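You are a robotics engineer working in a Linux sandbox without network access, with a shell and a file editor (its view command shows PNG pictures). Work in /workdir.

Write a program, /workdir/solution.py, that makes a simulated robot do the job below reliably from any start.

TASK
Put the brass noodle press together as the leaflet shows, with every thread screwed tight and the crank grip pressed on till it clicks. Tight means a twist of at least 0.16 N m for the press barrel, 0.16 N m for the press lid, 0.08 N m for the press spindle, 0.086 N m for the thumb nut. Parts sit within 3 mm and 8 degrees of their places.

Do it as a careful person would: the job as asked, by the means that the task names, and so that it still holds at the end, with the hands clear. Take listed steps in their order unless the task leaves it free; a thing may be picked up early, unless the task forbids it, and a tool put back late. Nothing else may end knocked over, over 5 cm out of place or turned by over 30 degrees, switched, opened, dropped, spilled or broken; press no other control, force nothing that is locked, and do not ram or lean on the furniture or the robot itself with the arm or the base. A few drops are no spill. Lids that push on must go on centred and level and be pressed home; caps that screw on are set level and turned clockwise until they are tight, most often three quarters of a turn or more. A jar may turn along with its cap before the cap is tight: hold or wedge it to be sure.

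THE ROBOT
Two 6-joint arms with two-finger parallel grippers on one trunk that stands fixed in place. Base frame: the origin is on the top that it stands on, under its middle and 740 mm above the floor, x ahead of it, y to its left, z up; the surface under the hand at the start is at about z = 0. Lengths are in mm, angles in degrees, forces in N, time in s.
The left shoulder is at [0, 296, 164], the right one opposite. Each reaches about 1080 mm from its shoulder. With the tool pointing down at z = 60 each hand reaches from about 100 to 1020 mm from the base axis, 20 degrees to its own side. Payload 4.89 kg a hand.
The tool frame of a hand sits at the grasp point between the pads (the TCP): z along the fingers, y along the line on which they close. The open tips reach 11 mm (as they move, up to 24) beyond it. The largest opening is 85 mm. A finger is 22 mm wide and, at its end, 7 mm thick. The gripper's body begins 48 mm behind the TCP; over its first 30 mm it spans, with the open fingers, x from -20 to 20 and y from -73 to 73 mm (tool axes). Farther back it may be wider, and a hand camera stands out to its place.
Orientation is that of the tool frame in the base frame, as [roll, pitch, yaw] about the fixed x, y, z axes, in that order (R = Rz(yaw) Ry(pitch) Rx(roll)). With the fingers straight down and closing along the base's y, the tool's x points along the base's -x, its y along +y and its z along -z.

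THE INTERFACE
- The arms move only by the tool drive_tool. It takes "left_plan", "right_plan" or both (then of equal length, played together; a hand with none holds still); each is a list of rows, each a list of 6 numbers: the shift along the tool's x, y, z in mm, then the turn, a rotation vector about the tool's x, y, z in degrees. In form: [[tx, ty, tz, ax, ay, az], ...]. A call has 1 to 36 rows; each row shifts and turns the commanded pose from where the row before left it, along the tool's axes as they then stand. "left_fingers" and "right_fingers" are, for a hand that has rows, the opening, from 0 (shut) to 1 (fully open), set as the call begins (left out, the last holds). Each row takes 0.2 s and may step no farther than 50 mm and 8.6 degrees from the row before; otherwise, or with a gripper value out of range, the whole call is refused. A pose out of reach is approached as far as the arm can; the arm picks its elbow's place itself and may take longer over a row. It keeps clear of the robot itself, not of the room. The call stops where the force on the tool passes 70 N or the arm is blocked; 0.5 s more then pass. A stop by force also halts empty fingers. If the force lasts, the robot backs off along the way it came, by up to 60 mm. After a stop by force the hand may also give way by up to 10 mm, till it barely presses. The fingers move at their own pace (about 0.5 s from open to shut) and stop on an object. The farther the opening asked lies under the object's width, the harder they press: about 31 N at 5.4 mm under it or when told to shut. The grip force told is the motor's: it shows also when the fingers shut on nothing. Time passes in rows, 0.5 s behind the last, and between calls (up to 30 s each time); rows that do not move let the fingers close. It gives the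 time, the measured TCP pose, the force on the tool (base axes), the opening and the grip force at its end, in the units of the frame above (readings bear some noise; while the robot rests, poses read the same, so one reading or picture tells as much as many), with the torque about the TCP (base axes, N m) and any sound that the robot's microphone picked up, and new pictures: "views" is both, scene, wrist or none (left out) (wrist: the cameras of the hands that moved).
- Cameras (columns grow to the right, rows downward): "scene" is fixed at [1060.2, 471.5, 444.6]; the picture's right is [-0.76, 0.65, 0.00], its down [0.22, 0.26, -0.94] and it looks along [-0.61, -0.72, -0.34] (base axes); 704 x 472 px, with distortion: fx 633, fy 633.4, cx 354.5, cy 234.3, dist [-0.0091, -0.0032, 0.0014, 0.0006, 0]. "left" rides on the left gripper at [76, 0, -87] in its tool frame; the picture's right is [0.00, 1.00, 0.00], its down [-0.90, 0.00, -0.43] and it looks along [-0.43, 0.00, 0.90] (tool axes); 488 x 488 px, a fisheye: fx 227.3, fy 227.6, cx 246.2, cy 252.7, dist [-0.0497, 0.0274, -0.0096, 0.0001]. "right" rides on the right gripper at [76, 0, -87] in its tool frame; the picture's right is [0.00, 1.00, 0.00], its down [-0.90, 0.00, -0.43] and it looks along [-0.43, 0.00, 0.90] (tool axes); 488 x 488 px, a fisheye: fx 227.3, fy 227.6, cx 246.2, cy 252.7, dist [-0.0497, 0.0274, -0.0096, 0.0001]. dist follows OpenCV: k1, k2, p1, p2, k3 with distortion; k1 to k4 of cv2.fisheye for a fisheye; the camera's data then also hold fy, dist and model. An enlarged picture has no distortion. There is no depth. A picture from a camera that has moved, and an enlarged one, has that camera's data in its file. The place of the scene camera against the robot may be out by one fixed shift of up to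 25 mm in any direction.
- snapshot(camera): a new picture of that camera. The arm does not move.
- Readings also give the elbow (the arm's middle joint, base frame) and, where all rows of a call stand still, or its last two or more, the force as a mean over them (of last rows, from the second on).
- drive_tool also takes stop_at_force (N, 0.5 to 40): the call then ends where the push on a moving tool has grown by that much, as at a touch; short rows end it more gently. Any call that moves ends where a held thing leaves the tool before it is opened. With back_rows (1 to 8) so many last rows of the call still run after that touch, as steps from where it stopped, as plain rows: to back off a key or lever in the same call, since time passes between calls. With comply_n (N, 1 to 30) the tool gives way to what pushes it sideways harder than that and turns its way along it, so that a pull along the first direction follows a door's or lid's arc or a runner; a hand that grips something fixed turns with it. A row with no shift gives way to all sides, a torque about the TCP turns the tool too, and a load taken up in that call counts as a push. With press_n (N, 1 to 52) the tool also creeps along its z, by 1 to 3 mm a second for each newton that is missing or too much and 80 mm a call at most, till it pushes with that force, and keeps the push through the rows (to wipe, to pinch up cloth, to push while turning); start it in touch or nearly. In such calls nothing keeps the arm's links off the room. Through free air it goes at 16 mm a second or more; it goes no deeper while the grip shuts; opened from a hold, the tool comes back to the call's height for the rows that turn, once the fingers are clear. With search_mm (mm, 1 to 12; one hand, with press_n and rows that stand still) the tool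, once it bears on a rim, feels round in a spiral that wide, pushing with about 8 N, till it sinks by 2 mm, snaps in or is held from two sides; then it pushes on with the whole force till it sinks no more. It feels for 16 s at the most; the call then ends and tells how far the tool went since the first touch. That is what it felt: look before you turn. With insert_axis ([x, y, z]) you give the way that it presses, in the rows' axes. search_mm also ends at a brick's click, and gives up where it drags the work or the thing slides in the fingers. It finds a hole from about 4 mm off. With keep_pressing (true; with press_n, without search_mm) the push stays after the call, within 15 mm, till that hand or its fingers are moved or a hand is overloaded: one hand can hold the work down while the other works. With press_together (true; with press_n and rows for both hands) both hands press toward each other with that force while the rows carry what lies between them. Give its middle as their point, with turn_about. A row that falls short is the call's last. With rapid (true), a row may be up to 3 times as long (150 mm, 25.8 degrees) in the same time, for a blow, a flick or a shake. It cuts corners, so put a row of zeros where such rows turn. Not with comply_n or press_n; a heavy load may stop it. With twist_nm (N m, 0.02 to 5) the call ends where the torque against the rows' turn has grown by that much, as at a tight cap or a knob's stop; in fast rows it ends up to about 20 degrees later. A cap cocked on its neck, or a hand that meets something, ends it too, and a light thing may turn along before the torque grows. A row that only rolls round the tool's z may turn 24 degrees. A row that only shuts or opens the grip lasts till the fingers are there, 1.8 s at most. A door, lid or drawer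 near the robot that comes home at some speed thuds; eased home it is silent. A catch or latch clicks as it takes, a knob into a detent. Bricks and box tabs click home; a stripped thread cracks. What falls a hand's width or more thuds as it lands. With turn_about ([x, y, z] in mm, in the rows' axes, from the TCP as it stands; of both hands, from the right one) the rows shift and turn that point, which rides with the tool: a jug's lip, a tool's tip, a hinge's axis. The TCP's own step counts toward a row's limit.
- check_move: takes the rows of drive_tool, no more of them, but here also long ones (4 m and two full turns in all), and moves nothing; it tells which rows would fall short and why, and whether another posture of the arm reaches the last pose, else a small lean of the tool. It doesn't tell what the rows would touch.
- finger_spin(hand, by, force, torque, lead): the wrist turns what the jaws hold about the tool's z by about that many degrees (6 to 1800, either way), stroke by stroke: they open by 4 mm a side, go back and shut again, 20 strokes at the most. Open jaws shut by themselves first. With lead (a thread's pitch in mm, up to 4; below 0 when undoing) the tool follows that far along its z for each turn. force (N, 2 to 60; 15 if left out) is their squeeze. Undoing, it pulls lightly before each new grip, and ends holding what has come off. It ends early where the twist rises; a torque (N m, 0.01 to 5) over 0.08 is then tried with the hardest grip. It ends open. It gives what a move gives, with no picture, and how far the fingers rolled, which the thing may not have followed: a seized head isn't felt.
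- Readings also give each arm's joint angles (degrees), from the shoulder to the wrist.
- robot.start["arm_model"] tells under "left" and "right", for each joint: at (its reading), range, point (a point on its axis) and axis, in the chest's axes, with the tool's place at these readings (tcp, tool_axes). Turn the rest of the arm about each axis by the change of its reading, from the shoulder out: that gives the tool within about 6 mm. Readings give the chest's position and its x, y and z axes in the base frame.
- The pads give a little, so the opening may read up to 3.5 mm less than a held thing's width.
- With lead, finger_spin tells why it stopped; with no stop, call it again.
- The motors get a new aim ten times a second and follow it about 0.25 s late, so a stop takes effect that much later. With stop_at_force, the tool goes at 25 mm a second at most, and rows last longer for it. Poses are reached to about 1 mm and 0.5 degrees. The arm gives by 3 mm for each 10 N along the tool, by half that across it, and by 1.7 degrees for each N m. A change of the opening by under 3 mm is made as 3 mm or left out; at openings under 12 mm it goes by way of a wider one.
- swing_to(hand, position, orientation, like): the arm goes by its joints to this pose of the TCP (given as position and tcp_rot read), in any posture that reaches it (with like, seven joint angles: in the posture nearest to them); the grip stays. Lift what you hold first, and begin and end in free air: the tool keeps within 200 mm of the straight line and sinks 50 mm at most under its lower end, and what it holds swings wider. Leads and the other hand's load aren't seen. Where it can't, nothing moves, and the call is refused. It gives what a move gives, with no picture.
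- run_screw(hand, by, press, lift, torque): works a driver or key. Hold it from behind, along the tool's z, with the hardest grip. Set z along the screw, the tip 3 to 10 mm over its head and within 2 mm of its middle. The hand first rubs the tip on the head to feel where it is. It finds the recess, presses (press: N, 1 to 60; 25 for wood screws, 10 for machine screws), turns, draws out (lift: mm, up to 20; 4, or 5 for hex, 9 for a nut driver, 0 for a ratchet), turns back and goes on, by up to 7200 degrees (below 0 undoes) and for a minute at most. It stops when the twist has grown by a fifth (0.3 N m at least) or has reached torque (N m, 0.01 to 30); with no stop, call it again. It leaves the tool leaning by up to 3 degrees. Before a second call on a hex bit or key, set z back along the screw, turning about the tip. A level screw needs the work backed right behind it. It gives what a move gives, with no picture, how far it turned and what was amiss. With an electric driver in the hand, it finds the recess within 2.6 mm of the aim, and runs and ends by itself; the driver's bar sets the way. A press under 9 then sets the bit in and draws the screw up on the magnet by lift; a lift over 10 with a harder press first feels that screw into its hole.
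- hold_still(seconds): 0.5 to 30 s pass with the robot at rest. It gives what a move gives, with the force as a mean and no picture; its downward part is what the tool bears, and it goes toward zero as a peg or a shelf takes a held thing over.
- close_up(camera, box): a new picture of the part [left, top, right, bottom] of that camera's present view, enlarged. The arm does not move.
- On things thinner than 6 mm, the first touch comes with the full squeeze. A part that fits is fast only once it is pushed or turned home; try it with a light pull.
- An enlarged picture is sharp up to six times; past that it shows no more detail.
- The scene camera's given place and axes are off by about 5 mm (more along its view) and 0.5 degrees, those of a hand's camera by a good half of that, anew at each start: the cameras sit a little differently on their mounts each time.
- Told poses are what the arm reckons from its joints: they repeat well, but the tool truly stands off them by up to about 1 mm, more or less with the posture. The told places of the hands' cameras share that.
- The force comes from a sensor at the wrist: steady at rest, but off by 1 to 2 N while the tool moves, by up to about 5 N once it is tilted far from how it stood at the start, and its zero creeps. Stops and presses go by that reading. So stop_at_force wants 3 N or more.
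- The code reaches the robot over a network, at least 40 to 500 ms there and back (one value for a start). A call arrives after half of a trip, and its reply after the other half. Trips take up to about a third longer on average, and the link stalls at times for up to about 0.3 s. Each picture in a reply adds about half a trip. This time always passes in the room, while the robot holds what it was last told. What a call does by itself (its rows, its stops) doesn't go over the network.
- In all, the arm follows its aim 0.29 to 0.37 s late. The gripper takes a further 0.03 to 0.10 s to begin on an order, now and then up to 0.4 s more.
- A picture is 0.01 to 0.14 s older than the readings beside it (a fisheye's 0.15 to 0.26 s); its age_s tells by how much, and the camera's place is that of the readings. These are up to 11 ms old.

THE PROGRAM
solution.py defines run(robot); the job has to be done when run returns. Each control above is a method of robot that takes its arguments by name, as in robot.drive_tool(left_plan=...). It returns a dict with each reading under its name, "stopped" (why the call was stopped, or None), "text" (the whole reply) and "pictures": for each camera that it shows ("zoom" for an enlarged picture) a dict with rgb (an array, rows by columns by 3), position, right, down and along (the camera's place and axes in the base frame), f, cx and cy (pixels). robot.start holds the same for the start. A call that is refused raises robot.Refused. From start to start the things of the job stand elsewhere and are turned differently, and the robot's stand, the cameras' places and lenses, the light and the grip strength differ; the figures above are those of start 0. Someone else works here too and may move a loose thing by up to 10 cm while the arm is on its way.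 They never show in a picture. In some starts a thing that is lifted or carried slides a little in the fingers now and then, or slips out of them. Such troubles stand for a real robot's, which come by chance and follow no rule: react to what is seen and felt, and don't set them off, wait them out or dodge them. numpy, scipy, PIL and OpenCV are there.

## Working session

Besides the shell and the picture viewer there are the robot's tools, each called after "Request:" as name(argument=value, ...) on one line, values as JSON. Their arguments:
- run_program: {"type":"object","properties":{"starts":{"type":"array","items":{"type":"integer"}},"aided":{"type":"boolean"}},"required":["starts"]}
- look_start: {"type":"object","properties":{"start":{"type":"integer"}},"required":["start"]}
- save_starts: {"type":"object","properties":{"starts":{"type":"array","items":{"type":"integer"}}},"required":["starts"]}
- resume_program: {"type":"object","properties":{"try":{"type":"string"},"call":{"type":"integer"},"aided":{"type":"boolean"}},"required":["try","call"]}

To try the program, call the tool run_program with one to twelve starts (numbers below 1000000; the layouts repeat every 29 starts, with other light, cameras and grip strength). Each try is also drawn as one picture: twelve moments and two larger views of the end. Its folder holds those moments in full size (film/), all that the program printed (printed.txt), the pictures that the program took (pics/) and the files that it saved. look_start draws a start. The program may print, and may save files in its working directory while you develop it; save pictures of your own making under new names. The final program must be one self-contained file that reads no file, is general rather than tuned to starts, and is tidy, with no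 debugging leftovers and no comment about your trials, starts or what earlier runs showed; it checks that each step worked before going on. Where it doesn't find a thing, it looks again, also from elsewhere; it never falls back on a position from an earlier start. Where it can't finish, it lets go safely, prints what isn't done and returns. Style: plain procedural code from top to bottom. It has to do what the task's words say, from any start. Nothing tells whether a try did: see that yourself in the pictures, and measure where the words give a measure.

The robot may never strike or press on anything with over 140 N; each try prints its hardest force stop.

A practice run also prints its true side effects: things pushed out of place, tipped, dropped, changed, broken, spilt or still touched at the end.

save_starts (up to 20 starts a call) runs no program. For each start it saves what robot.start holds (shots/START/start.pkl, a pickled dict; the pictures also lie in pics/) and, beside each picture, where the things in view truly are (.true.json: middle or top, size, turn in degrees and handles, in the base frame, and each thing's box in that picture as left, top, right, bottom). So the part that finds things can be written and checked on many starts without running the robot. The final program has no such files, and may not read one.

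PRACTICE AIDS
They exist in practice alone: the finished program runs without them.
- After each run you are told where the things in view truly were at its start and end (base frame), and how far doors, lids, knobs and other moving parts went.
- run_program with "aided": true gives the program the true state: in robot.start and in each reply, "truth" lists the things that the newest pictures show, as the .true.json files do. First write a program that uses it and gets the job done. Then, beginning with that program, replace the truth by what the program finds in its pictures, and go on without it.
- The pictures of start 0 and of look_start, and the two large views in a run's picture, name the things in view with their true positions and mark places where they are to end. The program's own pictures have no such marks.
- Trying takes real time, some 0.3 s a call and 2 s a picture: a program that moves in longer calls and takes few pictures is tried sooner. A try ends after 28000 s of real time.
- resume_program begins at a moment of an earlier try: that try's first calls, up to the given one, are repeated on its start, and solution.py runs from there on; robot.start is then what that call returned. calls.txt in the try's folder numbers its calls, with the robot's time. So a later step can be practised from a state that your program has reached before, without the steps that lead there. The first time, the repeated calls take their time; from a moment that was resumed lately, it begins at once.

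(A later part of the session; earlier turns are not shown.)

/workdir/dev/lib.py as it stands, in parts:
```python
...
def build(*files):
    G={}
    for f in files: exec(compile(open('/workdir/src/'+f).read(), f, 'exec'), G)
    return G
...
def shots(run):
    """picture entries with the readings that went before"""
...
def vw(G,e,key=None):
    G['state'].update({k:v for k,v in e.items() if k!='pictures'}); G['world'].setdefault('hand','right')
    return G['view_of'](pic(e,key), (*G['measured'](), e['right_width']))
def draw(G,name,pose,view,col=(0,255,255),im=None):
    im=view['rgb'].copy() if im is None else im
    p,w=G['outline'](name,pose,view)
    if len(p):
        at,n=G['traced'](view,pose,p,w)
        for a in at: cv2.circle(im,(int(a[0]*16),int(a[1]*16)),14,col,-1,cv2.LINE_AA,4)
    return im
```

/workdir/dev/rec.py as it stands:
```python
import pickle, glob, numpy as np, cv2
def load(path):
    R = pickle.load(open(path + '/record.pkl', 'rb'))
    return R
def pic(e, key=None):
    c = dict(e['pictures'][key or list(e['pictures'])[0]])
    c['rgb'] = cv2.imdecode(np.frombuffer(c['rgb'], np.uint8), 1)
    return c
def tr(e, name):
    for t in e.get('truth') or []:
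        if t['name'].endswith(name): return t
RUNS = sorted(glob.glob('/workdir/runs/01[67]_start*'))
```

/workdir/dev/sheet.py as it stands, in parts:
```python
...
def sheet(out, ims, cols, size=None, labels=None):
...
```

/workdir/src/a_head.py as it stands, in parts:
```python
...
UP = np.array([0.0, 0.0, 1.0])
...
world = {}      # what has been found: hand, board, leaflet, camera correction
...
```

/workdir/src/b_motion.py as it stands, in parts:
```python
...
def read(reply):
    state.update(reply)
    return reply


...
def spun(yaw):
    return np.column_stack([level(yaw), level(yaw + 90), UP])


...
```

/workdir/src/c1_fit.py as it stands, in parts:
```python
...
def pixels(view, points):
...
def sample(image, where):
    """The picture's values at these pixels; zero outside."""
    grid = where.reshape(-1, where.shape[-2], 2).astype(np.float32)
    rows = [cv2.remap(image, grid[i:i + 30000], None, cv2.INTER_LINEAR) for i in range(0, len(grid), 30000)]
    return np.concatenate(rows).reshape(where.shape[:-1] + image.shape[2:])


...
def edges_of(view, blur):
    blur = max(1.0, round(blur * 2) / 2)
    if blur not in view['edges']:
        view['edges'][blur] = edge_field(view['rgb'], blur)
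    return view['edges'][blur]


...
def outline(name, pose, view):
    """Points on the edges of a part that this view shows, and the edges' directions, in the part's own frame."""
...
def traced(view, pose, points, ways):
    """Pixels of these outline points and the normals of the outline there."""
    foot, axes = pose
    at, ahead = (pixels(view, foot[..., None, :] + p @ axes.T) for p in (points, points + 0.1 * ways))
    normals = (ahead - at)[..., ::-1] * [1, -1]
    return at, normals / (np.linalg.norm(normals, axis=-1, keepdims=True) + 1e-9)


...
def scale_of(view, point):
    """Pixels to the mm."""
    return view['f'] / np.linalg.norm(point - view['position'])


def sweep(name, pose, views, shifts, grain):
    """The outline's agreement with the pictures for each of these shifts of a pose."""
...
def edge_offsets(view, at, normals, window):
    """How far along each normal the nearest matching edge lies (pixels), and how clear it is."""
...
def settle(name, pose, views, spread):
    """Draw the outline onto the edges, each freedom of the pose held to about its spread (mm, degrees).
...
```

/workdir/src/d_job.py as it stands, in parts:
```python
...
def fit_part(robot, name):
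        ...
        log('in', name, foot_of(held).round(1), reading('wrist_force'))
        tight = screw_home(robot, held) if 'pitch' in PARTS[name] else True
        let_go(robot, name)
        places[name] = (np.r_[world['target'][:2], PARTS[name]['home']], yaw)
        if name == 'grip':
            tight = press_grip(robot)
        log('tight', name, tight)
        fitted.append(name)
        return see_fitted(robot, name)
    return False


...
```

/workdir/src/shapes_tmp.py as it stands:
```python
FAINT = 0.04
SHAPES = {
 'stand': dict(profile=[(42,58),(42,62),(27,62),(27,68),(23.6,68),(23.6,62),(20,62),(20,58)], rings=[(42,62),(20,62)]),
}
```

```bash
cd /workdir; sed -i 's/(20,62)/(19.3,62)/g; s/(20,58)/(19.3,58)/' src/shapes_tmp.py; cat > dev/t_cal.py <<'E'
from lib import *
from scipy import optimize
from scipy.spatial.transform import Rotation as Rot
G=build('a_head.py','shapes_tmp.py','b_motion.py','c1_fit.py'); globals().update({k:v for k,v in G.items() if k[0]!='_'})
CAL={}
for run in RUNS:
    world['mount']=(np.zeros(3),np.zeros(3))
    S=[e for e in shots(run) if e['tag']=='look_around' and e['method']=='close_up']
    t=tr(S[0],'stand'); f0=np.r_[t['centre'][:2],0.]
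    obs=[];shs=[]
    for e in S:
        v=vw(G,e); g=np.mgrid[-10:10.1,-10:10.1,-6:6.1:3].reshape(3,-1).T
        s=sweep('stand',(f0,np.eye(3)),[v],g,0.6)
        pose,sh=settle('stand',(f0+g[s.argmax()],np.eye(3)),[v],[5,5,5,0,0,0])
        obs.append((v,pose[0]+62*UP)); shs.append(sh)
    def res(x):
        R=Rot.from_rotvec(x[3:6],degrees=True).as_matrix(); out=[]
        for v,p in obs:
            d=(p-v['position'])@v['axes']; true=v['position']+v['axes']@(x[:3]+R@d)
            m=true-np.r_[x[6:8],62]; ray=(p-v['position'])/np.linalg.norm(d)
            out.append((m-0.7*ray*(m@ray))/0.15)
        return np.r_[np.ravel(out),x[:3]/3,x[3:6]/0.3]
    r=optimize.least_squares(res,np.r_[np.zeros(6),f0[:2]])
    CAL[run]=(r.x[:3],np.radians(r.x[3:6]))
    print(run[-11:],np.round(min(shs),2),r.x[:6].round(2),(r.x[6:]-f0[:2]).round(2),'res',(0.15*np.linalg.norm(r.fun[:-6].reshape(-1,3),axis=1)).round(2))
pickle.dump(CAL,open('/workdir/tmp/cal.pkl','wb'))
E
cd dev; time python3 t_cal.py
```

```text
/016_start3 0.35 [-2.57  0.34 10.42  0.07  0.44  0.35] [-0.08  0.72] res [0.23 0.28 0.13 0.51 0.19 0.32]
/016_start8 0.64 [ 0.93  1.74 -0.04  0.09 -0.05  0.28] [1.03 0.28] res [0.29 0.39 0.34 0.09 0.22 0.32]
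/017_start1 0.61 [ 1.97  0.47 -3.33 -0.15  0.12 -0.09] [-0.27  0.42] res [0.03 0.08 0.08 0.05 0.   0.04]
017_start10 0.65 [-2.3   0.09 -2.4  -0.12  0.05 -0.01] [0.33 0.76] res [0.16 0.14 0.07 0.09 0.09 0.18]
017_start12 0.64 [ 1.02  2.64 -1.56  0.04  0.09  0.03] [-0.43  1.28] res [0.08 0.23 0.25 0.12 0.09 0.11]
017_start13 0.64 [ 0.74 -2.76 -1.62  0.14 -0.13  0.27] [-0.68 -0.37] res [0.07 0.06 0.11 0.03 0.2  0.2 ]
017_start18 0.64 [-0.24  0.88 -2.57 -0.23 -0.03 -0.17] [-0.4 -0.2] res [0.13 0.14 0.15 0.11 0.21 0.27]
017_start19 0.65 [ 0.36  1.98 -3.64  0.2   0.11 -0.29] [0.26 0.34] res [0.23 0.34 0.26 0.09 0.12 0.22]
/017_start2 0.64 [ 2.22 -1.54  0.1   0.28 -0.06  0.08] [-0.21 -0.84] res [0.07 0.19 0.13 0.17 0.07 0.25]
/017_start4 0.64 [-0.63 -1.23  7.13 -0.19 -0.04 -0.1 ] [ 0.52 -0.16] res [0.14 0.09 0.11 0.12 0.12 0.17]
/017_start5 0.65 [ 0.4  -1.47 -0.05  0.1  -0.45 -0.08] [ 1.12 -0.35] res [0.12 0.14 0.25 0.18 0.19 0.12]
/017_start7 0.62 [-0.27  2.22  1.8  -0.25 -0.07  0.13] [-1.05  0.44] res [0.2  0.14 0.25 0.09 0.13 0.14]
real	0m15.756s
user	0m13.528s
sys	0m1.364s
```

```bash
cd /workdir; sed -i 's/19.3/21/g' src/shapes_tmp.py; cd dev; sed -i 's/-6:6.1:3/-12:12.1:2/' t_cal.py; python3 t_cal.py; cat > t_dim.py <<'E'
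from lib import *
G=build('a_head.py','shapes_tmp.py','b_motion.py','c1_fit.py'); globals().update({k:v for k,v in G.items() if k[0]!='_'})
CAL=pickle.load(open('/workdir/tmp/cal.pkl','rb'))
ims=[]
for run in RUNS[:2]:
    world['mount']=CAL[run]
    S=[e for e in shots(run) if e['tag']=='look_around' and e['method']=='close_up']
    t=tr(S[0],'stand'); f0=np.r_[t['centre'][:2],0.]
    v=vw(G,S[3]); g=np.mgrid[-3:3.1,-3:3.1,-2:2.1:2].reshape(3,-1).T
    s=sweep('stand',(f0,np.eye(3)),[v],g,0.6)
    pose,sh=settle('stand',(f0+g[s.argmax()],np.eye(3)),[v],[5,5,5,0,0,0])
    ims.append(draw(G,'stand',pose,v))
sheet('/workdir/tmp/a.png',ims,2,600)
E
python3 t_dim.py
```

```text
/016_start3 0.65 [-2.21  0.55 11.29  0.12  0.38  0.14] [-0.14  0.74] res [0.04 0.05 0.11 0.15 0.06 0.12]
/016_start8 0.66 [ 0.92  1.74 -0.02  0.09 -0.05  0.28] [1.03 0.28] res [0.29 0.38 0.34 0.08 0.22 0.32]
/017_start1 0.31 [ 2.11  1.22 -3.11 -0.02  0.09 -0.07] [-0.11  0.4 ] res [0.22 0.32 0.49 0.28 0.3  0.3 ]
017_start10 0.65 [-2.3   0.09 -2.38 -0.12  0.05 -0.01] [0.33 0.76] res [0.15 0.14 0.07 0.09 0.09 0.18]
017_start12 0.65 [ 1.02  2.64 -1.54  0.04  0.09  0.03] [-0.43  1.28] res [0.08 0.23 0.25 0.11 0.09 0.12]
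017_start13 0.42 [ 0.88 -2.78 -1.31  0.11 -0.16  0.44] [-0.6  -0.43] res [0.13 0.42 0.15 0.11 0.16 0.27]
017_start18 0.65 [-0.24  0.88 -2.55 -0.23 -0.03 -0.17] [-0.4 -0.2] res [0.13 0.14 0.15 0.11 0.22 0.27]
017_start19 0.65 [ 0.36  1.99 -3.62  0.2   0.11 -0.3 ] [0.26 0.34] res [0.23 0.35 0.26 0.09 0.12 0.23]
/017_start2 0.65 [ 2.21 -1.54  0.11  0.28 -0.06  0.08] [-0.22 -0.84] res [0.08 0.19 0.13 0.17 0.07 0.25]
/017_start4 0.65 [-0.64 -1.22  7.15 -0.19 -0.04 -0.11] [ 0.51 -0.16] res [0.14 0.09 0.11 0.12 0.12 0.17]
/017_start5 0.65 [ 0.41 -1.48 -0.01  0.1  -0.45 -0.08] [ 1.12 -0.36] res [0.13 0.14 0.25 0.18 0.18 0.12]
/017_start7 0.62 [-0.27  2.22  1.82 -0.25 -0.07  0.13] [-1.06  0.44] res [0.19 0.14 0.25 0.09 0.12 0.14]
```

View /workdir/tmp/a.png

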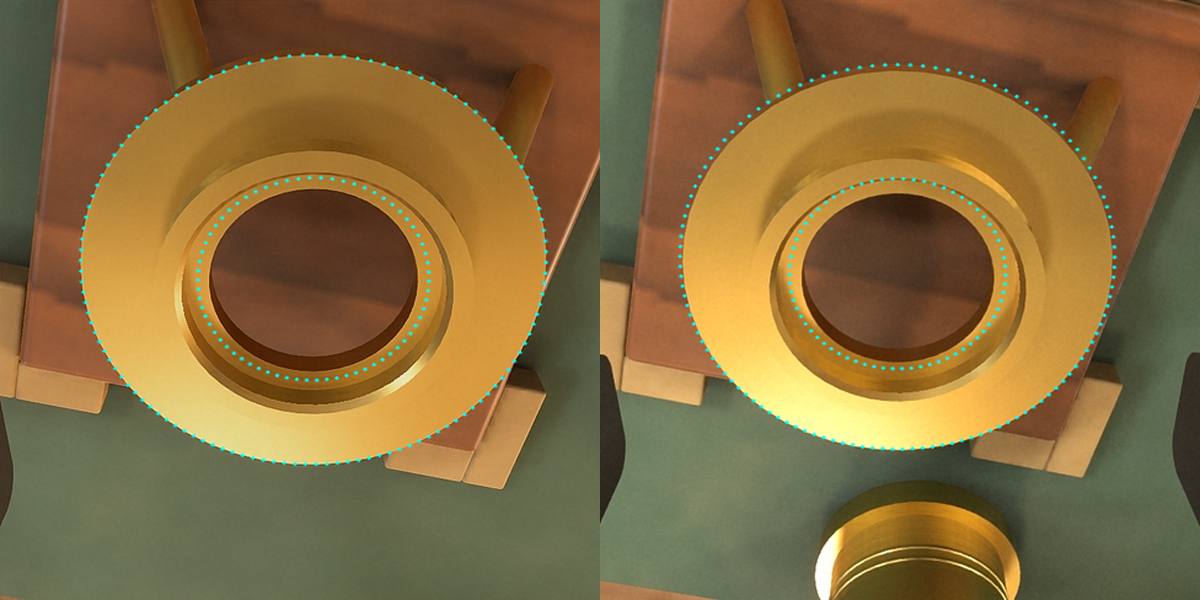

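```bash
cd /workdir; sed -i 's/(21,/(18.7,/g' src/shapes_tmp.py; cd dev;  python3 t_cal.py; cat > rz.py <<'E'
# (r,z) vote picture: for known upright poses, edge agreement of every ring (r,z), averaged over views
from lib import *
def rz_map(G, items, rmax, z0, z1, res=0.125):
    rs=np.arange(0.5,rmax,res); zs=np.arange(z0,z1,res*2); acc=np.zeros((len(zs),len(rs))); n=0
    a=np.linspace(0,2*np.pi,36,endpoint=False); c,s=np.cos(a),np.sin(a)
    Rr,Z=np.meshgrid(rs,zs)
    P=np.stack([Rr[...,None]*c,Rr[...,None]*s,Z[...,None]+0*c],-1); W=np.c_[-s,c,0*c]
    for v,pose in items:
        at,nn=G['traced'](v,pose,P.reshape(-1,36,3),W)
        f=G['sample'](G['edge_field'](v['rgb'],1.0),at)
        acc+=(G['agreement'](f,nn)*np.minimum(f[...,2],0.6)**.7).mean(1).reshape(acc.shape); n+=1
    return rs,zs,acc/n
def peaks(rs,zs,m,k=10):
    from scipy import ndimage
    mx=ndimage.maximum_filter(m,size=(9,9)); I=np.argwhere((m==mx)); I=sorted(I,key=lambda i:-m[tuple(i)])[:k]
    return [(round(float(rs[j]),2),round(float(zs[i]),2),round(float(m[i,j]),2)) for i,j in I]
E
```

```text
/016_start3 0.86 [-2.2   0.53 11.35  0.12  0.38  0.13] [-0.14  0.73] res [0.03 0.04 0.11 0.15 0.05 0.12]
/016_start8 0.95 [ 0.93  1.75  0.03  0.09 -0.05  0.28] [1.03 0.28] res [0.28 0.38 0.33 0.08 0.22 0.32]
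/017_start1 0.95 [ 1.97  0.47 -3.26 -0.15  0.12 -0.1 ] [-0.27  0.42] res [0.04 0.08 0.08 0.05 0.01 0.05]
017_start10 0.93 [-2.3   0.09 -2.35 -0.11  0.05 -0.01] [0.33 0.76] res [0.14 0.14 0.07 0.09 0.08 0.17]
017_start12 0.95 [ 1.03  2.64 -1.5   0.04  0.09  0.03] [-0.43  1.28] res [0.08 0.23 0.25 0.12 0.09 0.12]
017_start13 0.93 [ 0.74 -2.76 -1.56  0.14 -0.13  0.27] [-0.69 -0.37] res [0.07 0.06 0.11 0.03 0.2  0.2 ]
017_start18 0.96 [-0.25  0.87 -2.48 -0.23 -0.03 -0.17] [-0.4  -0.21] res [0.13 0.14 0.14 0.1  0.22 0.27]
017_start19 0.91 [ 0.36  1.97 -3.58  0.2   0.11 -0.29] [0.25 0.34] res [0.22 0.35 0.26 0.09 0.12 0.23]
/017_start2 0.93 [ 2.22 -1.55  0.17  0.28 -0.06  0.07] [-0.22 -0.84] res [0.08 0.19 0.14 0.17 0.07 0.24]
/017_start4 0.94 [-0.64 -1.23  7.19 -0.19 -0.04 -0.1 ] [ 0.51 -0.16] res [0.13 0.1  0.11 0.12 0.11 0.17]
/017_start5 0.91 [ 0.39 -1.48  0.06  0.1  -0.45 -0.07] [ 1.12 -0.35] res [0.16 0.15 0.25 0.17 0.18 0.13]
/017_start7 0.95 [-0.27  2.22  1.88 -0.25 -0.07  0.13] [-1.06  0.44] res [0.18 0.14 0.25 0.09 0.13 0.13]
```

```bash
cd /workdir; cat > src/shapes_tmp.py <<'E'
FAINT = 0.04
SHAPES = {
 'stand': dict(profile=[(42,58),(42,62),(27,62),(27,68),(23.6,68),(23.6,62),(18.7,62),(18.7,58)], rings=[(42,62),(18.7,62)]),
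 'die': dict(profile=[(23,0),(23,16),(20.5,16),(20.5,3)], rings=[(23,16),(20.5,16)]),
 'barrel': dict(profile=[(32,0),(32,7),(27,7),(27,85),(24,85),(24,0)], rings=[(27,85),(32,7)]),
 'piston': dict(profile=[(23,0),(23,12),(8,12),(8,60.5)], rings=[(23,12),(8,60.5)]),
 'lid': dict(profile=[(30,0),(30,14),(15.7,14),(15.7,28),(5.5,28),(5.5,10)], rings=[(30,14)]),
 'spindle': dict(profile=[(5,0),(5,26),(12.7,26),(12.7,39.5),(4.1,39.5),(4.1,48),(3,48),(3,60)], rings=[(12.7,39.5)]),
 'nut': dict(profile=[(8,0),(8,4.8),(12.7,4.8),(12.7,16),(3.2,16),(3.2,0)], rings=[(12.7,16),(3.2,16)]),
 'grip': dict(profile=[(10,0),(10,22),(11.5,32),(7.5,40)], rings=[(7.5,40),(10,0)],flanks=[((10,0),(10,22)),((10,22),(11.5,32))]),
}
E
cd dev; cat > t_dim.py <<'E'
from lib import *; from rz import *
G=build('a_head.py','shapes_tmp.py','b_motion.py','c1_fit.py'); globals().update({k:v for k,v in G.items() if k[0]!='_'})
CAL=pickle.load(open('/workdir/tmp/cal.pkl','rb'))
ims=[];lab=[]
for name in sys.argv[1:]:
    items=[];zs=[];sh_=[];err=[]
    for run in RUNS:
        world['mount']=CAL[run]
        for e in shots(run):
            if e['tag'] in('see_loose '+name,'see_between '+name):
                t=tr(e,name)
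                if not t: continue
                f0=np.r_[t['centre'][:2],t['foot_top_z'][0]]
                v=vw(G,e)
                if np.linalg.norm(pixels(v,f0+8*UP)-244)>150: continue
                g=np.mgrid[-3:3.1:.5,-3:3.1:.5,0:1].reshape(3,-1).T
                s=sweep(name,(f0,np.eye(3)),[v],g,0.4)
                pose,sh=settle(name,(f0+g[s.argmax()],np.eye(3)),[v],[3,3,0,0,0,0])
                p2,_=settle(name,pose,[v],[3,3,3,0,0,0]); zs.append(p2[0][2]-f0[2]); sh_.append(sh); err.append(pose[0]-f0)
                if sh>0.5: items.append((v,pose))
    H=SHAPES[name]['profile']; H=max(h for r,h in H); R=max(r for r,h in SHAPES[name]['profile'])
    rs,zz,m=rz_map(G,items[::2],R+3,-3,H+4)
    print(name,len(zs),'dz %.2f+-%.2f'%(np.median(zs),np.std(zs)),'share',np.percentile(sh_,[0,10,50]).round(2),'err',np.std(err,0).round(2)[:2],'\n   ',peaks(rs,zz,m,9))
    im=cv2.resize((np.clip(m/m.max(),0,1)**.7*255).astype(np.uint8)[::-1],None,fx=1,fy=2); ims.append(im); lab.append(name)
sheet('/workdir/tmp/a.png',ims,7,None,lab)
E
time python3 t_dim.py die barrel piston lid spindle nut grip
```

```text
die 32 dz -0.06+-0.25 share [0.82 0.92 0.96] err [0.66 0.73] 
    [(23.0, 15.75, 0.68), (1.12, 3.25, 0.68), (20.5, 16.0, 0.58), (20.25, 3.75, 0.41), (22.12, 13.25, 0.31), (19.12, 5.5, 0.28), (21.5, 18.5, 0.26), (23.12, 12.0, 0.24), (19.75, 7.25, 0.23)]
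barrel 34 dz 0.02+-0.25 share [0.84 0.87 0.93] err [0.64 0.68] 
    [(27.0, 84.75, 0.67), (24.62, 84.75, 0.65), (23.5, 83.0, 0.64), (25.25, 80.25, 0.46), (23.0, 8.75, 0.4), (23.75, 6.0, 0.38), (32.38, 9.5, 0.36), (27.38, 81.0, 0.35), (25.62, 1.75, 0.34)]
piston 35 dz 0.26+-0.29 share [0.69 0.84 0.92] err [0.63 0.6 ] 
    [(23.0, 12.25, 0.57), (8.0, 60.5, 0.56), (23.62, 4.5, 0.34), (8.12, 12.25, 0.18), (8.12, 39.75, 0.13), (8.12, 41.75, 0.12), (8.12, 44.0, 0.12), (8.25, 55.5, 0.12), (8.12, 52.0, 0.12)]
lid 32 dz -0.03+-0.20 share [0.94 0.96 0.98] err [0.64 0.74] 
    [(30.0, 13.75, 0.69), (5.38, 26.0, 0.49), (6.38, 28.0, 0.45), (32.5, 9.75, 0.25), (31.5, 6.0, 0.24), (5.12, 11.0, 0.21), (30.12, 0.75, 0.17), (5.62, 6.0, 0.16), (1.12, 18.0, 0.14)]
spindle 24 dz 1.49+-0.79 share [0.46 0.48 0.57] err [0.69 0.77] 
    [(1.88, 60.25, 0.52), (12.75, 39.5, 0.49), (3.0, 59.0, 0.28), (2.88, 48.5, 0.26), (5.0, 2.0, 0.22), (13.0, 27.25, 0.2), (4.12, 46.75, 0.15), (2.88, 55.25, 0.13), (2.88, 52.0, 0.13)]
nut 24 dz 1.09+-0.28 share [0.62 0.64 0.69] err [0.71 0.66] 
    [(3.38, 16.0, 0.63), (12.88, 16.0, 0.58), (15.5, 11.5, 0.18), (12.75, 4.75, 0.17), (8.62, 6.75, 0.14), (11.62, 1.75, 0.13), (5.38, 0.0, 0.11), (7.12, 3.75, 0.1), (10.25, -1.25, 0.09)]
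grip 24 dz -1.24+-0.48 share [0.46 0.59 0.62] err [0.69 0.59] 
    [(7.0, 40.0, 0.51), (11.62, 32.0, 0.47), (10.12, 0.25, 0.36), (10.12, 7.25, 0.12), (10.0, 22.25, 0.12), (10.12, 9.25, 0.11), (10.12, 14.25, 0.1), (10.12, 13.0, 0.1), (2.25, 31.0, 0.06)]
real	1m11.397s
user	0m59.667s
sys	0m8.122s
```

View /workdir/tmp/a.png

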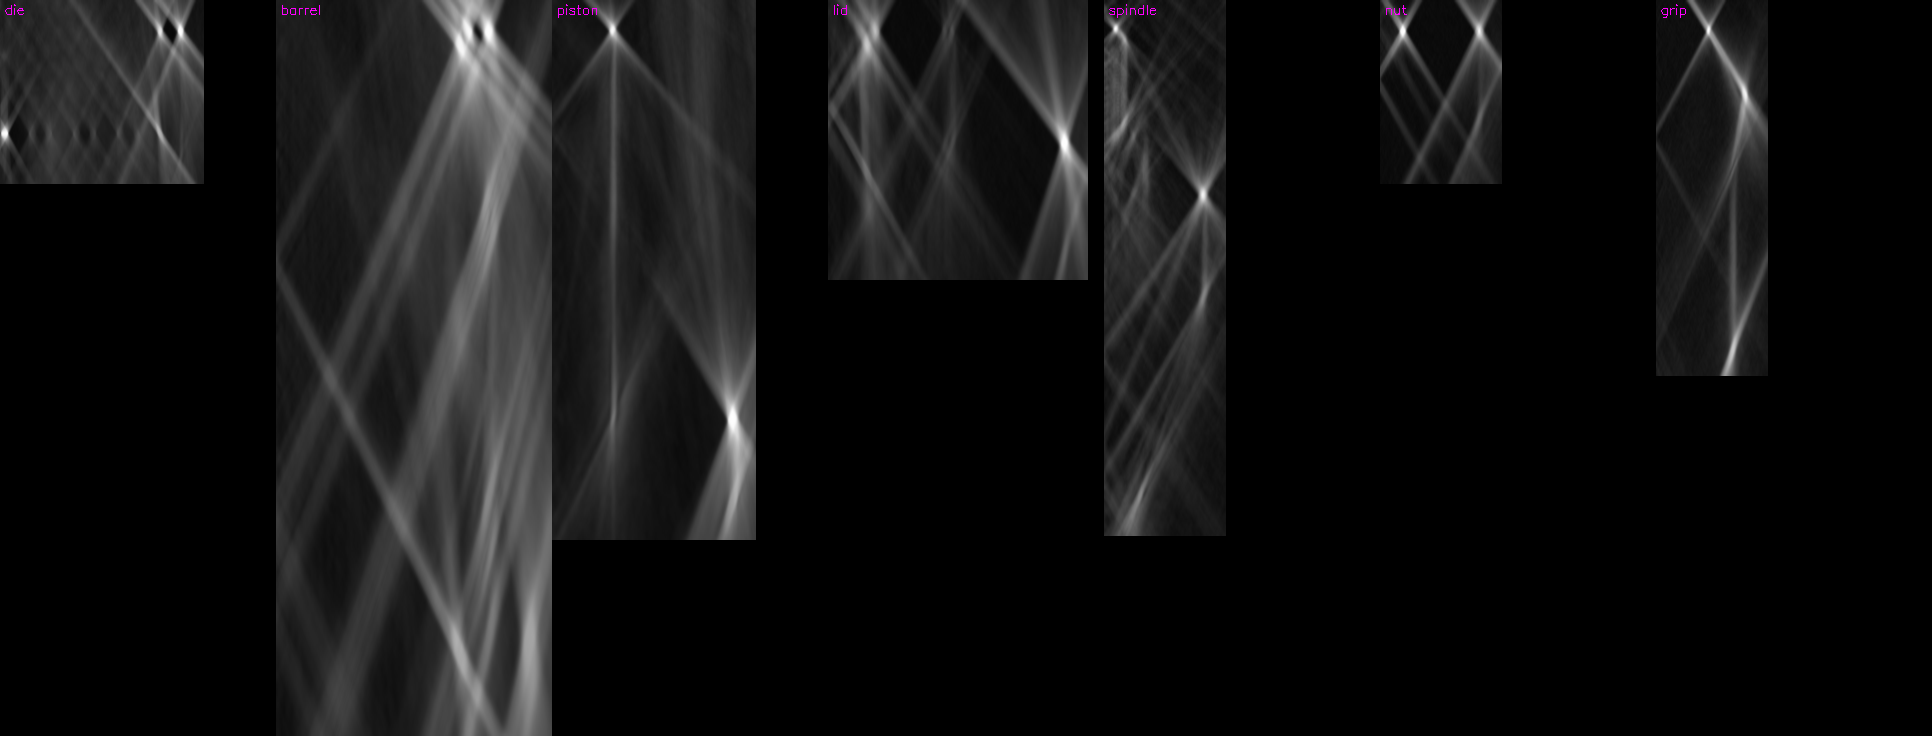

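```bash
cd /workdir; python3 - <<'E'
import re
s=open('src/shapes_tmp.py').read()
s=s.replace("rings=[(12.7,39.5)]","rings=[(12.8,39.5),(1.9,60.1)]").replace("rings=[(12.7,16),(3.2,16)]","rings=[(12.88,16),(3.38,16)]").replace("(3,48),(3,60)]","(3,48),(3,59),(1.9,60)]")
s=s.replace("}\n"," 'crank': dict(axis=(64,0,9),profile=[(3.5,0),(3.5,20),(2.5,22)],rings=[(2.5,22)],lines=[((-11,-9,9),(74,-9,9)),((-11,9,9),(74,9,9)),((-11,-9,9),(-11,9,9)),((74,-9,9),(74,9,9))]),\n}\n")
open('src/shapes_tmp.py','w').write(s)
E
cd dev; cat > t_orth.py <<'E'
from lib import *; from rz import *
G=build('a_head.py','shapes_tmp.py','b_motion.py','c1_fit.py'); globals().update({k:v for k,v in G.items() if k[0]!='_'})
CAL=pickle.load(open('/workdir/tmp/cal.pkl','rb'))
ims=[];lab=[]
def omap(items,z,x0,x1,y0,y1,res):
    X,Y=np.meshgrid(np.arange(x0,x1,res),np.arange(y0,y1,res)); P=np.dstack([X,Y,0*X+z]); acc=0
    for v,(f,R) in items:
        acc=acc+np.minimum(sample(edges_of(v,1.0),pixels(v,f+P@R.T))[...,2],0.5)
    return acc/len(items),X,Y
for name,tags in (('nut',['see_loose','see_between']),('spindle',['see_loose','see_between','see_fitted']),('crank',['see_loose','see_between']),('lid',['see_loose','see_fitted'])):
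    items=[]
    for run in RUNS:
        world['mount']=CAL[run]
        for e in shots(run):
            if e['tag'] in [a+' '+name for a in tags]:
                t=tr(e,name)
                if not t: continue
                R=spun(t['yaw']); f0=np.r_[t['centre'][:2],t['foot_top_z'][0]]-(31.3*R[:,0] if name=='crank' else 0)
                v=vw(G,e)
                if np.linalg.norm(pixels(v,f0+8*UP)-244)>170: continue
                g=np.mgrid[-3:3.1:.5,-3:3.1:.5,0:1].reshape(3,-1).T
                s=sweep(name,(f0,R),[v],g,0.4)
                pose,sh=settle(name,(f0+g[s.argmax()],R),[v],[3,3,0.3*('fitted' in e['tag']),0,0,2*(name=='crank')])
                if sh>0.4: items.append((v,pose))
    print(name,len(items))
    for z,box,res in {'nut':[(16,(-15,15,-15,15),.075)],'lid':[(28,(-18,18,-18,18),.09)],'spindle':[(39.5,(-15,15,-15,15),.075),(39.5,(-8,8,-8,8),.04),(47,(-8,8,-8,8),.04),(48.3,(-8,8,-8,8),.04)],'crank':[(9,(-16,16,-16,16),.08),(9,(48,80,-16,16),.08)]}[name]:
        m,X,Y=omap(items,z,*box,res); ims.append((np.clip(m/m.max(),0,1)*255).astype(np.uint8)[:400,:400]); lab.append(f'{name} {z} {box}')
        if res in(.075,.09):
            a=np.arange(0,360,2.5); r=np.arange(11,17.5,.02); PX=((r[None]*np.cos(np.radians(a))[:,None]-box[0])/res).astype(np.float32); PY=((r[None]*np.sin(np.radians(a))[:,None]-box[2])/res).astype(np.float32)
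            pol=cv2.remap(m.astype(np.float32),PX,PY,1); print(r[pol.reshape(12,12,-1).mean(0).argmax(1)].round(2))
        elif name=='crank' or res==.04:
            from scipy.signal import find_peaks
            c=len(m)//2; w=int(2.5/res)
            for prof,ax in ((m[c-w:c+w].mean(0),X[0]),(m[:,c-w:c+w].mean(1),Y[:,0])):
                print('  ',z,[(round(float(ax[i]),2),round(float(prof[i]),2)) for i in find_peaks(prof,prominence=0.025)[0]])
sheet('/workdir/tmp/a.png',ims,4,None,lab)
E
time python3 t_orth.py
```

```text
nut 24
[12.86 12.84 12.84 12.86 12.84 12.82 12.84 12.84 12.84 12.86 12.84 12.84]
spindle 48
[12.9  12.8  12.7  12.62 12.64 12.68 12.78 12.82 12.92 12.98 12.96 12.94]
   39.5 [(-4.04, 0.32), (-1.0, 0.26), (1.08, 0.27), (4.12, 0.32)]
   39.5 [(-4.04, 0.29), (-1.04, 0.24), (0.88, 0.25), (4.12, 0.33)]
   47 [(-7.12, 0.17), (-4.0, 0.41), (-2.32, 0.4), (2.48, 0.4), (4.16, 0.41), (7.2, 0.17)]
   47 [(-3.96, 0.42), (-2.4, 0.39), (2.72, 0.4), (4.12, 0.4)]
   48.3 [(-4.64, 0.29), (-2.96, 0.42), (3.0, 0.42), (4.8, 0.32)]
   48.3 [(-2.96, 0.4), (3.04, 0.43), (4.68, 0.27)]
crank 24
   9 [(-11.44, 0.5), (-11.04, 0.5), (-4.72, 0.5), (-1.28, 0.33), (3.76, 0.5), (4.24, 0.5)]
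   9 [(-8.64, 0.49), (-4.4, 0.5), (4.56, 0.5), (8.72, 0.5), (11.28, 0.33)]
   9 [(61.28, 0.41), (72.64, 0.45)]
   9 [(-8.8, 0.5), (-3.04, 0.47), (-2.16, 0.5), (0.32, 0.41), (2.88, 0.49), (8.8, 0.5), (12.32, 0.1)]
lid 40
[16.   15.78 15.72 15.96 15.86 15.88 15.94 15.76 15.24 15.1  15.18 15.86]
real	0m18.815s
user	0m16.438s
sys	0m2.447s
```

View /workdir/tmp/a.png

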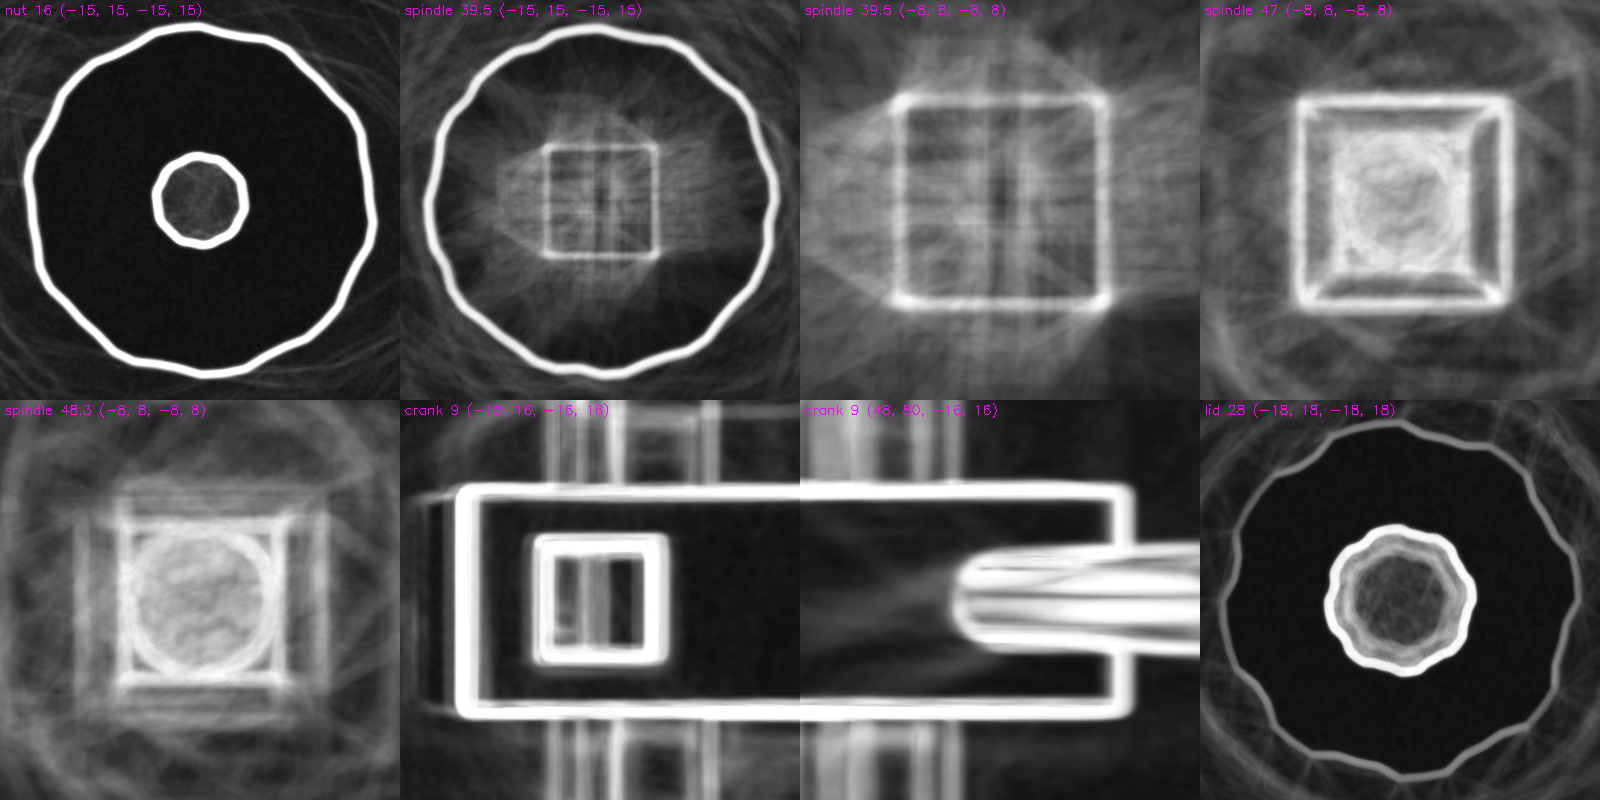

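```bash
cd /workdir; cat > src/a2_shapes.py <<'E'

def frame_lines(x0, x1, half, z):
    corners = [(x0, -half, z), (x1, -half, z), (x1, half, z), (x0, half, z)]
    return list(zip(corners, corners[1:] + corners[:1]))


# profile: (radius, height) corners of the turned body, which may stand off at axis; rings, flanks, lines: its edges.
SHAPES = {
    'stand': dict(profile=[(42, 58), (42, 62), (27, 62), (27, 68), (23.6, 68), (23.6, 62), (18.7, 62), (18.7, 58)],
                  rings=[(42, 62), (18.7, 62)]),
    'die': dict(profile=[(23, 0), (23, 16), (20.5, 16), (20.5, 3)], rings=[(23, 16), (20.5, 16), (20.5, 3), (1.1, 3)]),
    'barrel': dict(profile=[(32, 0), (32, 8), (27, 8), (27, 85), (24.6, 85), (23.5, 83), (23.5, 0)],
                   rings=[(27, 85), (24.6, 85), (23.5, 83), (32, 8)], flanks=[((27, 8), (27, 85))]),
    'piston': dict(profile=[(23, 0), (23, 12), (8, 12), (8, 60.5)], rings=[(23, 12), (8, 60.5), (23, 0)],
                   flanks=[((8, 12), (8, 60.5))]),
    'lid': dict(profile=[(30, 0), (30, 14), (15.7, 14), (15.7, 28), (6.4, 28), (5.4, 26), (5.4, 10)],
                rings=[(30, 14), (6.4, 28), (5.4, 26)]),
    'spindle': dict(profile=[(5, 0), (5, 26), (12.8, 26), (12.8, 39.5), (4.1, 39.5), (4.1, 47), (3, 48.3), (3, 59),
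                             (1.9, 60.1)], rings=[(12.8, 39.5), (1.9, 60.1), (12.8, 26)],
                    flanks=[((3, 49), (3, 59)), ((5, 2), (5, 26))]),
    'crank': dict(axis=[65, 0, 9], profile=[(3.5, 0), (3.5, 20), (2.5, 22)], rings=[(2.5, 22)],
                  flanks=[((3.5, 0), (3.5, 20))], lines=frame_lines(-11, 73, 8.9, 9) + frame_lines(-4.5, 4.5, 4.5, 9)),
    'nut': dict(profile=[(8, 0), (8, 4.8), (12.85, 4.8), (12.85, 16), (3.4, 16), (3.4, 0)],
                rings=[(12.85, 16), (3.4, 16), (12.85, 4.8)]),
    'grip': dict(profile=[(10, 0), (10, 22), (11.6, 32), (7, 40)], rings=[(7, 40), (11.6, 32), (10, 0)],
                 flanks=[((10, 0), (10, 22)), ((10, 22), (11.6, 32)), ((11.6, 32), (7, 40))]),
}
SHAPES['square'] = dict(profile=SHAPES['spindle']['profile'], lines=frame_lines(-4.08, 4.08, 4.08, 39.5)
                        + frame_lines(-4.08, 4.08, 4.08, 47) + frame_lines(-3, 3, 3, 48.3))
FAINT = 0.04
E
cd dev; cat > t_dim.py <<'E'
# per-edge statistics and dimension corrections from loose parts standing at a known height
from lib import *
G=build('a_head.py','a2_shapes.py','b_motion.py','c1_fit.py'); globals().update({k:v for k,v in G.items() if k[0]!='_'})
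CAL=pickle.load(open('/workdir/tmp/cal.pkl','rb'))
for name in sys.argv[1:]:
    items=[];zs=[];sh_=[]
    for run in RUNS:
        world['mount']=CAL[run]
        for e in shots(run):
            if e['tag'] in('see_loose '+name,'see_between '+name):
                t=tr(e,name)
                if not t: continue
                R=spun(t['yaw']); f0=np.r_[t['centre'][:2],t['foot_top_z'][0]]-(31*R[:,0] if name=='crank' else 0)
                v=vw(G,e)
                if np.linalg.norm(pixels(v,f0+8*UP)-244)>170: continue
                g=np.mgrid[-3:3.1:.75,-3:3.1:.75,0:1].reshape(3,-1).T
                s=sweep(name,(f0,R),[v],g,0.4); yw=2*(name=='crank')
                pose,sh=settle(name,(f0+g[s.argmax()],R),[v],[3,3,0,0,0,yw])
                p2,_=settle(name,pose,[v],[3,3,3,3,3,yw]); zs.append(np.r_[(p2[0]-pose[0]),np.degrees(p2[1][:2,2])]@np.block([[np.eye(3),np.zeros((3,2))],[np.zeros((2,3)),np.eye(2)]])); 
                ax=v['axes'][:,0]; ax=np.array([ax[1],-ax[0],0]); zs[-1]=[(p2[0]-pose[0])@ax,(p2[0]-pose[0])[2],np.degrees(p2[1][:,2]@ax)]
                sh_.append(sh); items.append((v,pose))
    print(name,len(zs),'free fit dx,dz,tilt',np.median(zs,0).round(2),np.std(zs,0).round(2),'share',np.percentile(sh_,[0,10,50]).round(2))
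    full=SHAPES[name]
    for kind in('rings','flanks','lines'):
        for ed in full.get(kind,[]):
            SHAPES['x']={k:v for k,v in full.items() if k in('profile','axis')}; SHAPES['x'][kind]=[ed]
            A=[];b=[];c_=[]
            for v,pose in items:
                try: p,w=outline('x',pose,v)
                except ValueError: continue
                if not len(p): continue
                at,n=traced(v,pose,p,w); sc=scale_of(v,pose[0]); o,c=edge_offsets(v,at,n,0.7*sc)
                rad=(p-full.get('axis',[0,0,0]))*[1,1,0]; rad/=np.linalg.norm(rad,axis=1,keepdims=True)
                if kind=='lines': rad=np.cross(w,UP)
                dirs=[rad,UP+0*p,np.array([1.,0,0])+0*p] if name=='crank' and kind=='rings' else [rad,UP+0*p]
                J=np.array([((traced(v,pose,p+.01*d,w)[0]-at)*n).sum(1)*100 for d in dirs]).T
                A+=list(J*c[:,None]/sc); b+=list(o*c/sc); c_+=list(c*(abs(o)<0.4*sc))
            if not A: continue
            A=np.array(A); b=np.array(b)
            from scipy.optimize import least_squares
            x=least_squares(lambda x:np.r_[A@x-b,x[1]*(0.3 if kind=='rings' else 100)],np.zeros(A.shape[1]),loss='cauchy',f_scale=0.15).x
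            print('    ',kind,ed,'n',len(b)//len(items),'hit %.2f'%np.mean(c_),'corr',x.round(2))
E
time python3 t_dim.py die barrel piston lid spindle crank nut grip
```

```text
die 32 free fit dx,dz,tilt [ 0.06 -0.14 -0.13] [0.11 0.25 0.14] share [0.79 0.92 0.94]
     rings (23, 16) n 73 hit 0.98 corr [ 0.02 -0.01]
     rings (20.5, 16) n 67 hit 0.91 corr [-0.06 -0.04]
     rings (20.5, 3) n 40 hit 0.93 corr [-0.08  0.2 ]
     rings (1.1, 3) n 18 hit 0.94 corr [-0.1   0.15]
barrel 34 free fit dx,dz,tilt [-0.01 -0.11  0.05] [0.3  0.23 0.23] share [0.83 0.84 0.88]
     rings (27, 85) n 82 hit 0.95 corr [ 0.03 -0.08]
     rings (24.6, 85) n 76 hit 0.77 corr [-0.17 -0.03]
     rings (23.5, 83) n 73 hit 0.77 corr [-0.02  0.29]
     rings (32, 8) n 45 hit 0.95 corr [0.12 0.71]
     flanks ((27, 8), (27, 85)) n 52 hit 0.65 corr [-0.05 -0.  ]
piston 35 free fit dx,dz,tilt [-0.08  0.29 -0.05] [0.15 0.34 0.09] share [0.73 0.77 0.8 ]
     rings (23, 12) n 61 hit 0.94 corr [ 0.04 -0.06]
     rings (8, 60.5) n 35 hit 0.85 corr [0.04 0.02]
     rings (23, 0) n 26 hit 0.76 corr [-0.01  1.39]
     flanks ((8, 12), (8, 60.5)) n 58 hit 0.76 corr [ 0.04 -0.  ]
lid 32 free fit dx,dz,tilt [-0.08  0.1   0.11] [0.09 0.22 0.09] share [0.67 0.69 0.72]
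     rings (30, 14) n 76 hit 0.98 corr [ 0.   -0.02]
     rings (6.4, 28) n 32 hit 0.60 corr [-0.08  0.08]
     rings (5.4, 26) n 29 hit 0.54 corr [-0.06  0.43]
spindle 24 free fit dx,dz,tilt [-0.35  0.51 -0.14] [0.24 0.64 0.2 ] share [0.52 0.54 0.63]
     rings (12.8, 39.5) n 44 hit 0.81 corr [ 0.12 -0.24]
     rings (1.9, 60.1) n 20 hit 0.73 corr [ 0.1  -0.05]
     rings (12.8, 26) n 23 hit 0.72 corr [0.12 0.41]
     flanks ((3, 49), (3, 59)) n 12 hit 0.69 corr [-0.06  0.  ]
     flanks ((5, 2), (5, 26)) n 3 hit 0.28 corr [-0.17  0.  ]
crank 24 free fit dx,dz,tilt [ 0.4  -0.87  0.01] [0.36 0.44 0.66] share [0.68 0.71 0.79]
     rings (2.5, 22) n 11 hit 0.33 corr [-0.05 -0.08 -0.53]
     flanks ((3.5, 0), (3.5, 20)) n 15 hit 0.70 corr [0.02 0.  ]
     lines ((-11, -8.9, 9), (73, -8.9, 9)) n 29 hit 0.95 corr [-0.08 -0.  ]
     lines ((73, -8.9, 9), (73, 8.9, 9)) n 4 hit 0.20 corr [ 0.81 -0.  ]
     lines ((73, 8.9, 9), (-11, 8.9, 9)) n 29 hit 0.96 corr [-0.03 -0.  ]
     lines ((-11, 8.9, 9), (-11, -8.9, 9)) n 11 hit 0.96 corr [ 0. -0.]
     lines ((-4.5, -4.5, 9), (4.5, -4.5, 9)) n 6 hit 0.80 corr [-0.05  0.  ]
     lines ((4.5, -4.5, 9), (4.5, 4.5, 9)) n 6 hit 0.95 corr [-0.29 -0.  ]
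     lines ((4.5, 4.5, 9), (-4.5, 4.5, 9)) n 6 hit 0.75 corr [-0.03  0.  ]
     lines ((-4.5, 4.5, 9), (-4.5, -4.5, 9)) n 6 hit 0.75 corr [-0.17  0.  ]
nut 24 free fit dx,dz,tilt [ 0.26 -0.88  0.78] [0.48 0.54 0.65] share [0.7  0.75 0.81]
     rings (12.85, 16) n 48 hit 0.88 corr [ 0.   -0.06]
     rings (3.4, 16) n 24 hit 0.89 corr [-0.12 -0.08]
     rings (12.85, 4.8) n 24 hit 0.83 corr [0.03 0.19]
grip 24 free fit dx,dz,tilt [ 0.11 -0.37  0.23] [0.17 0.25 0.14] share [0.68 0.77 0.83]
     rings (7, 40) n 33 hit 0.86 corr [0.02 0.04]
     rings (11.6, 32) n 38 hit 0.68 corr [-0.05 -0.08]
     rings (10, 0) n 20 hit 0.91 corr [0.04 0.04]
     flanks ((10, 0), (10, 22)) n 25 hit 0.93 corr [-0.  0.]
     flanks ((10, 22), (11.6, 32)) n 12 hit 0.93 corr [-0.1 -0. ]
     flanks ((11.6, 32), (7, 40)) n 12 hit 0.89 corr [-0.03 -0.  ]
real	0m35.028s
user	0m31.979s
sys	0m0.744s
```

```bash
cd /workdir/dev; cat > t_ov.py <<'E'
from lib import *
G=build('a_head.py','a2_shapes.py','b_motion.py','c1_fit.py'); globals().update({k:v for k,v in G.items() if k[0]!='_'})
CAL=pickle.load(open('/workdir/tmp/cal.pkl','rb'))
name='crank'; ims=[]
for run in RUNS[:3]:
    world['mount']=CAL[run]
    for e in shots(run):
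        if e['tag'] in('see_loose '+name,):
            t=tr(e,name)
            R=spun(t['yaw']); f0=np.r_[t['centre'][:2],t['foot_top_z'][0]]-(31*R[:,0] if name=='crank' else 0)
            v=vw(G,e)
            g=np.mgrid[-3:3.1:.75,-3:3.1:.75,0:1].reshape(3,-1).T
            s=sweep(name,(f0,R),[v],g,0.4); yw=2*(name=='crank')
            pose,sh=settle(name,(f0+g[s.argmax()],R),[v],[3,3,0,0,0,yw])
            ims.append(draw(G,name,pose,v)[40:470,170:330]); print(t)
sheet('/workdir/tmp/a.png',ims,3,1000)
E
python3 t_ov.py
```

```text
{'name': 'press crank', 'centre': [635.0, 31.0, 36.0], 'size': [85.0, 18.0, 31.0], 'yaw': 90.0, 'tilt': 0, 'foot_top_z': [20.0, 51.0]}
{'name': 'press crank', 'centre': [635.0, 31.0, 36.0], 'size': [85.0, 18.0, 31.0], 'yaw': 90.0, 'tilt': 0, 'foot_top_z': [20.0, 51.0]}
{'name': 'press crank', 'centre': [635.0, 32.0, 36.0], 'size': [85.0, 18.0, 31.0], 'yaw': 90.0, 'tilt': 0, 'foot_top_z': [20.0, 51.0]}
```

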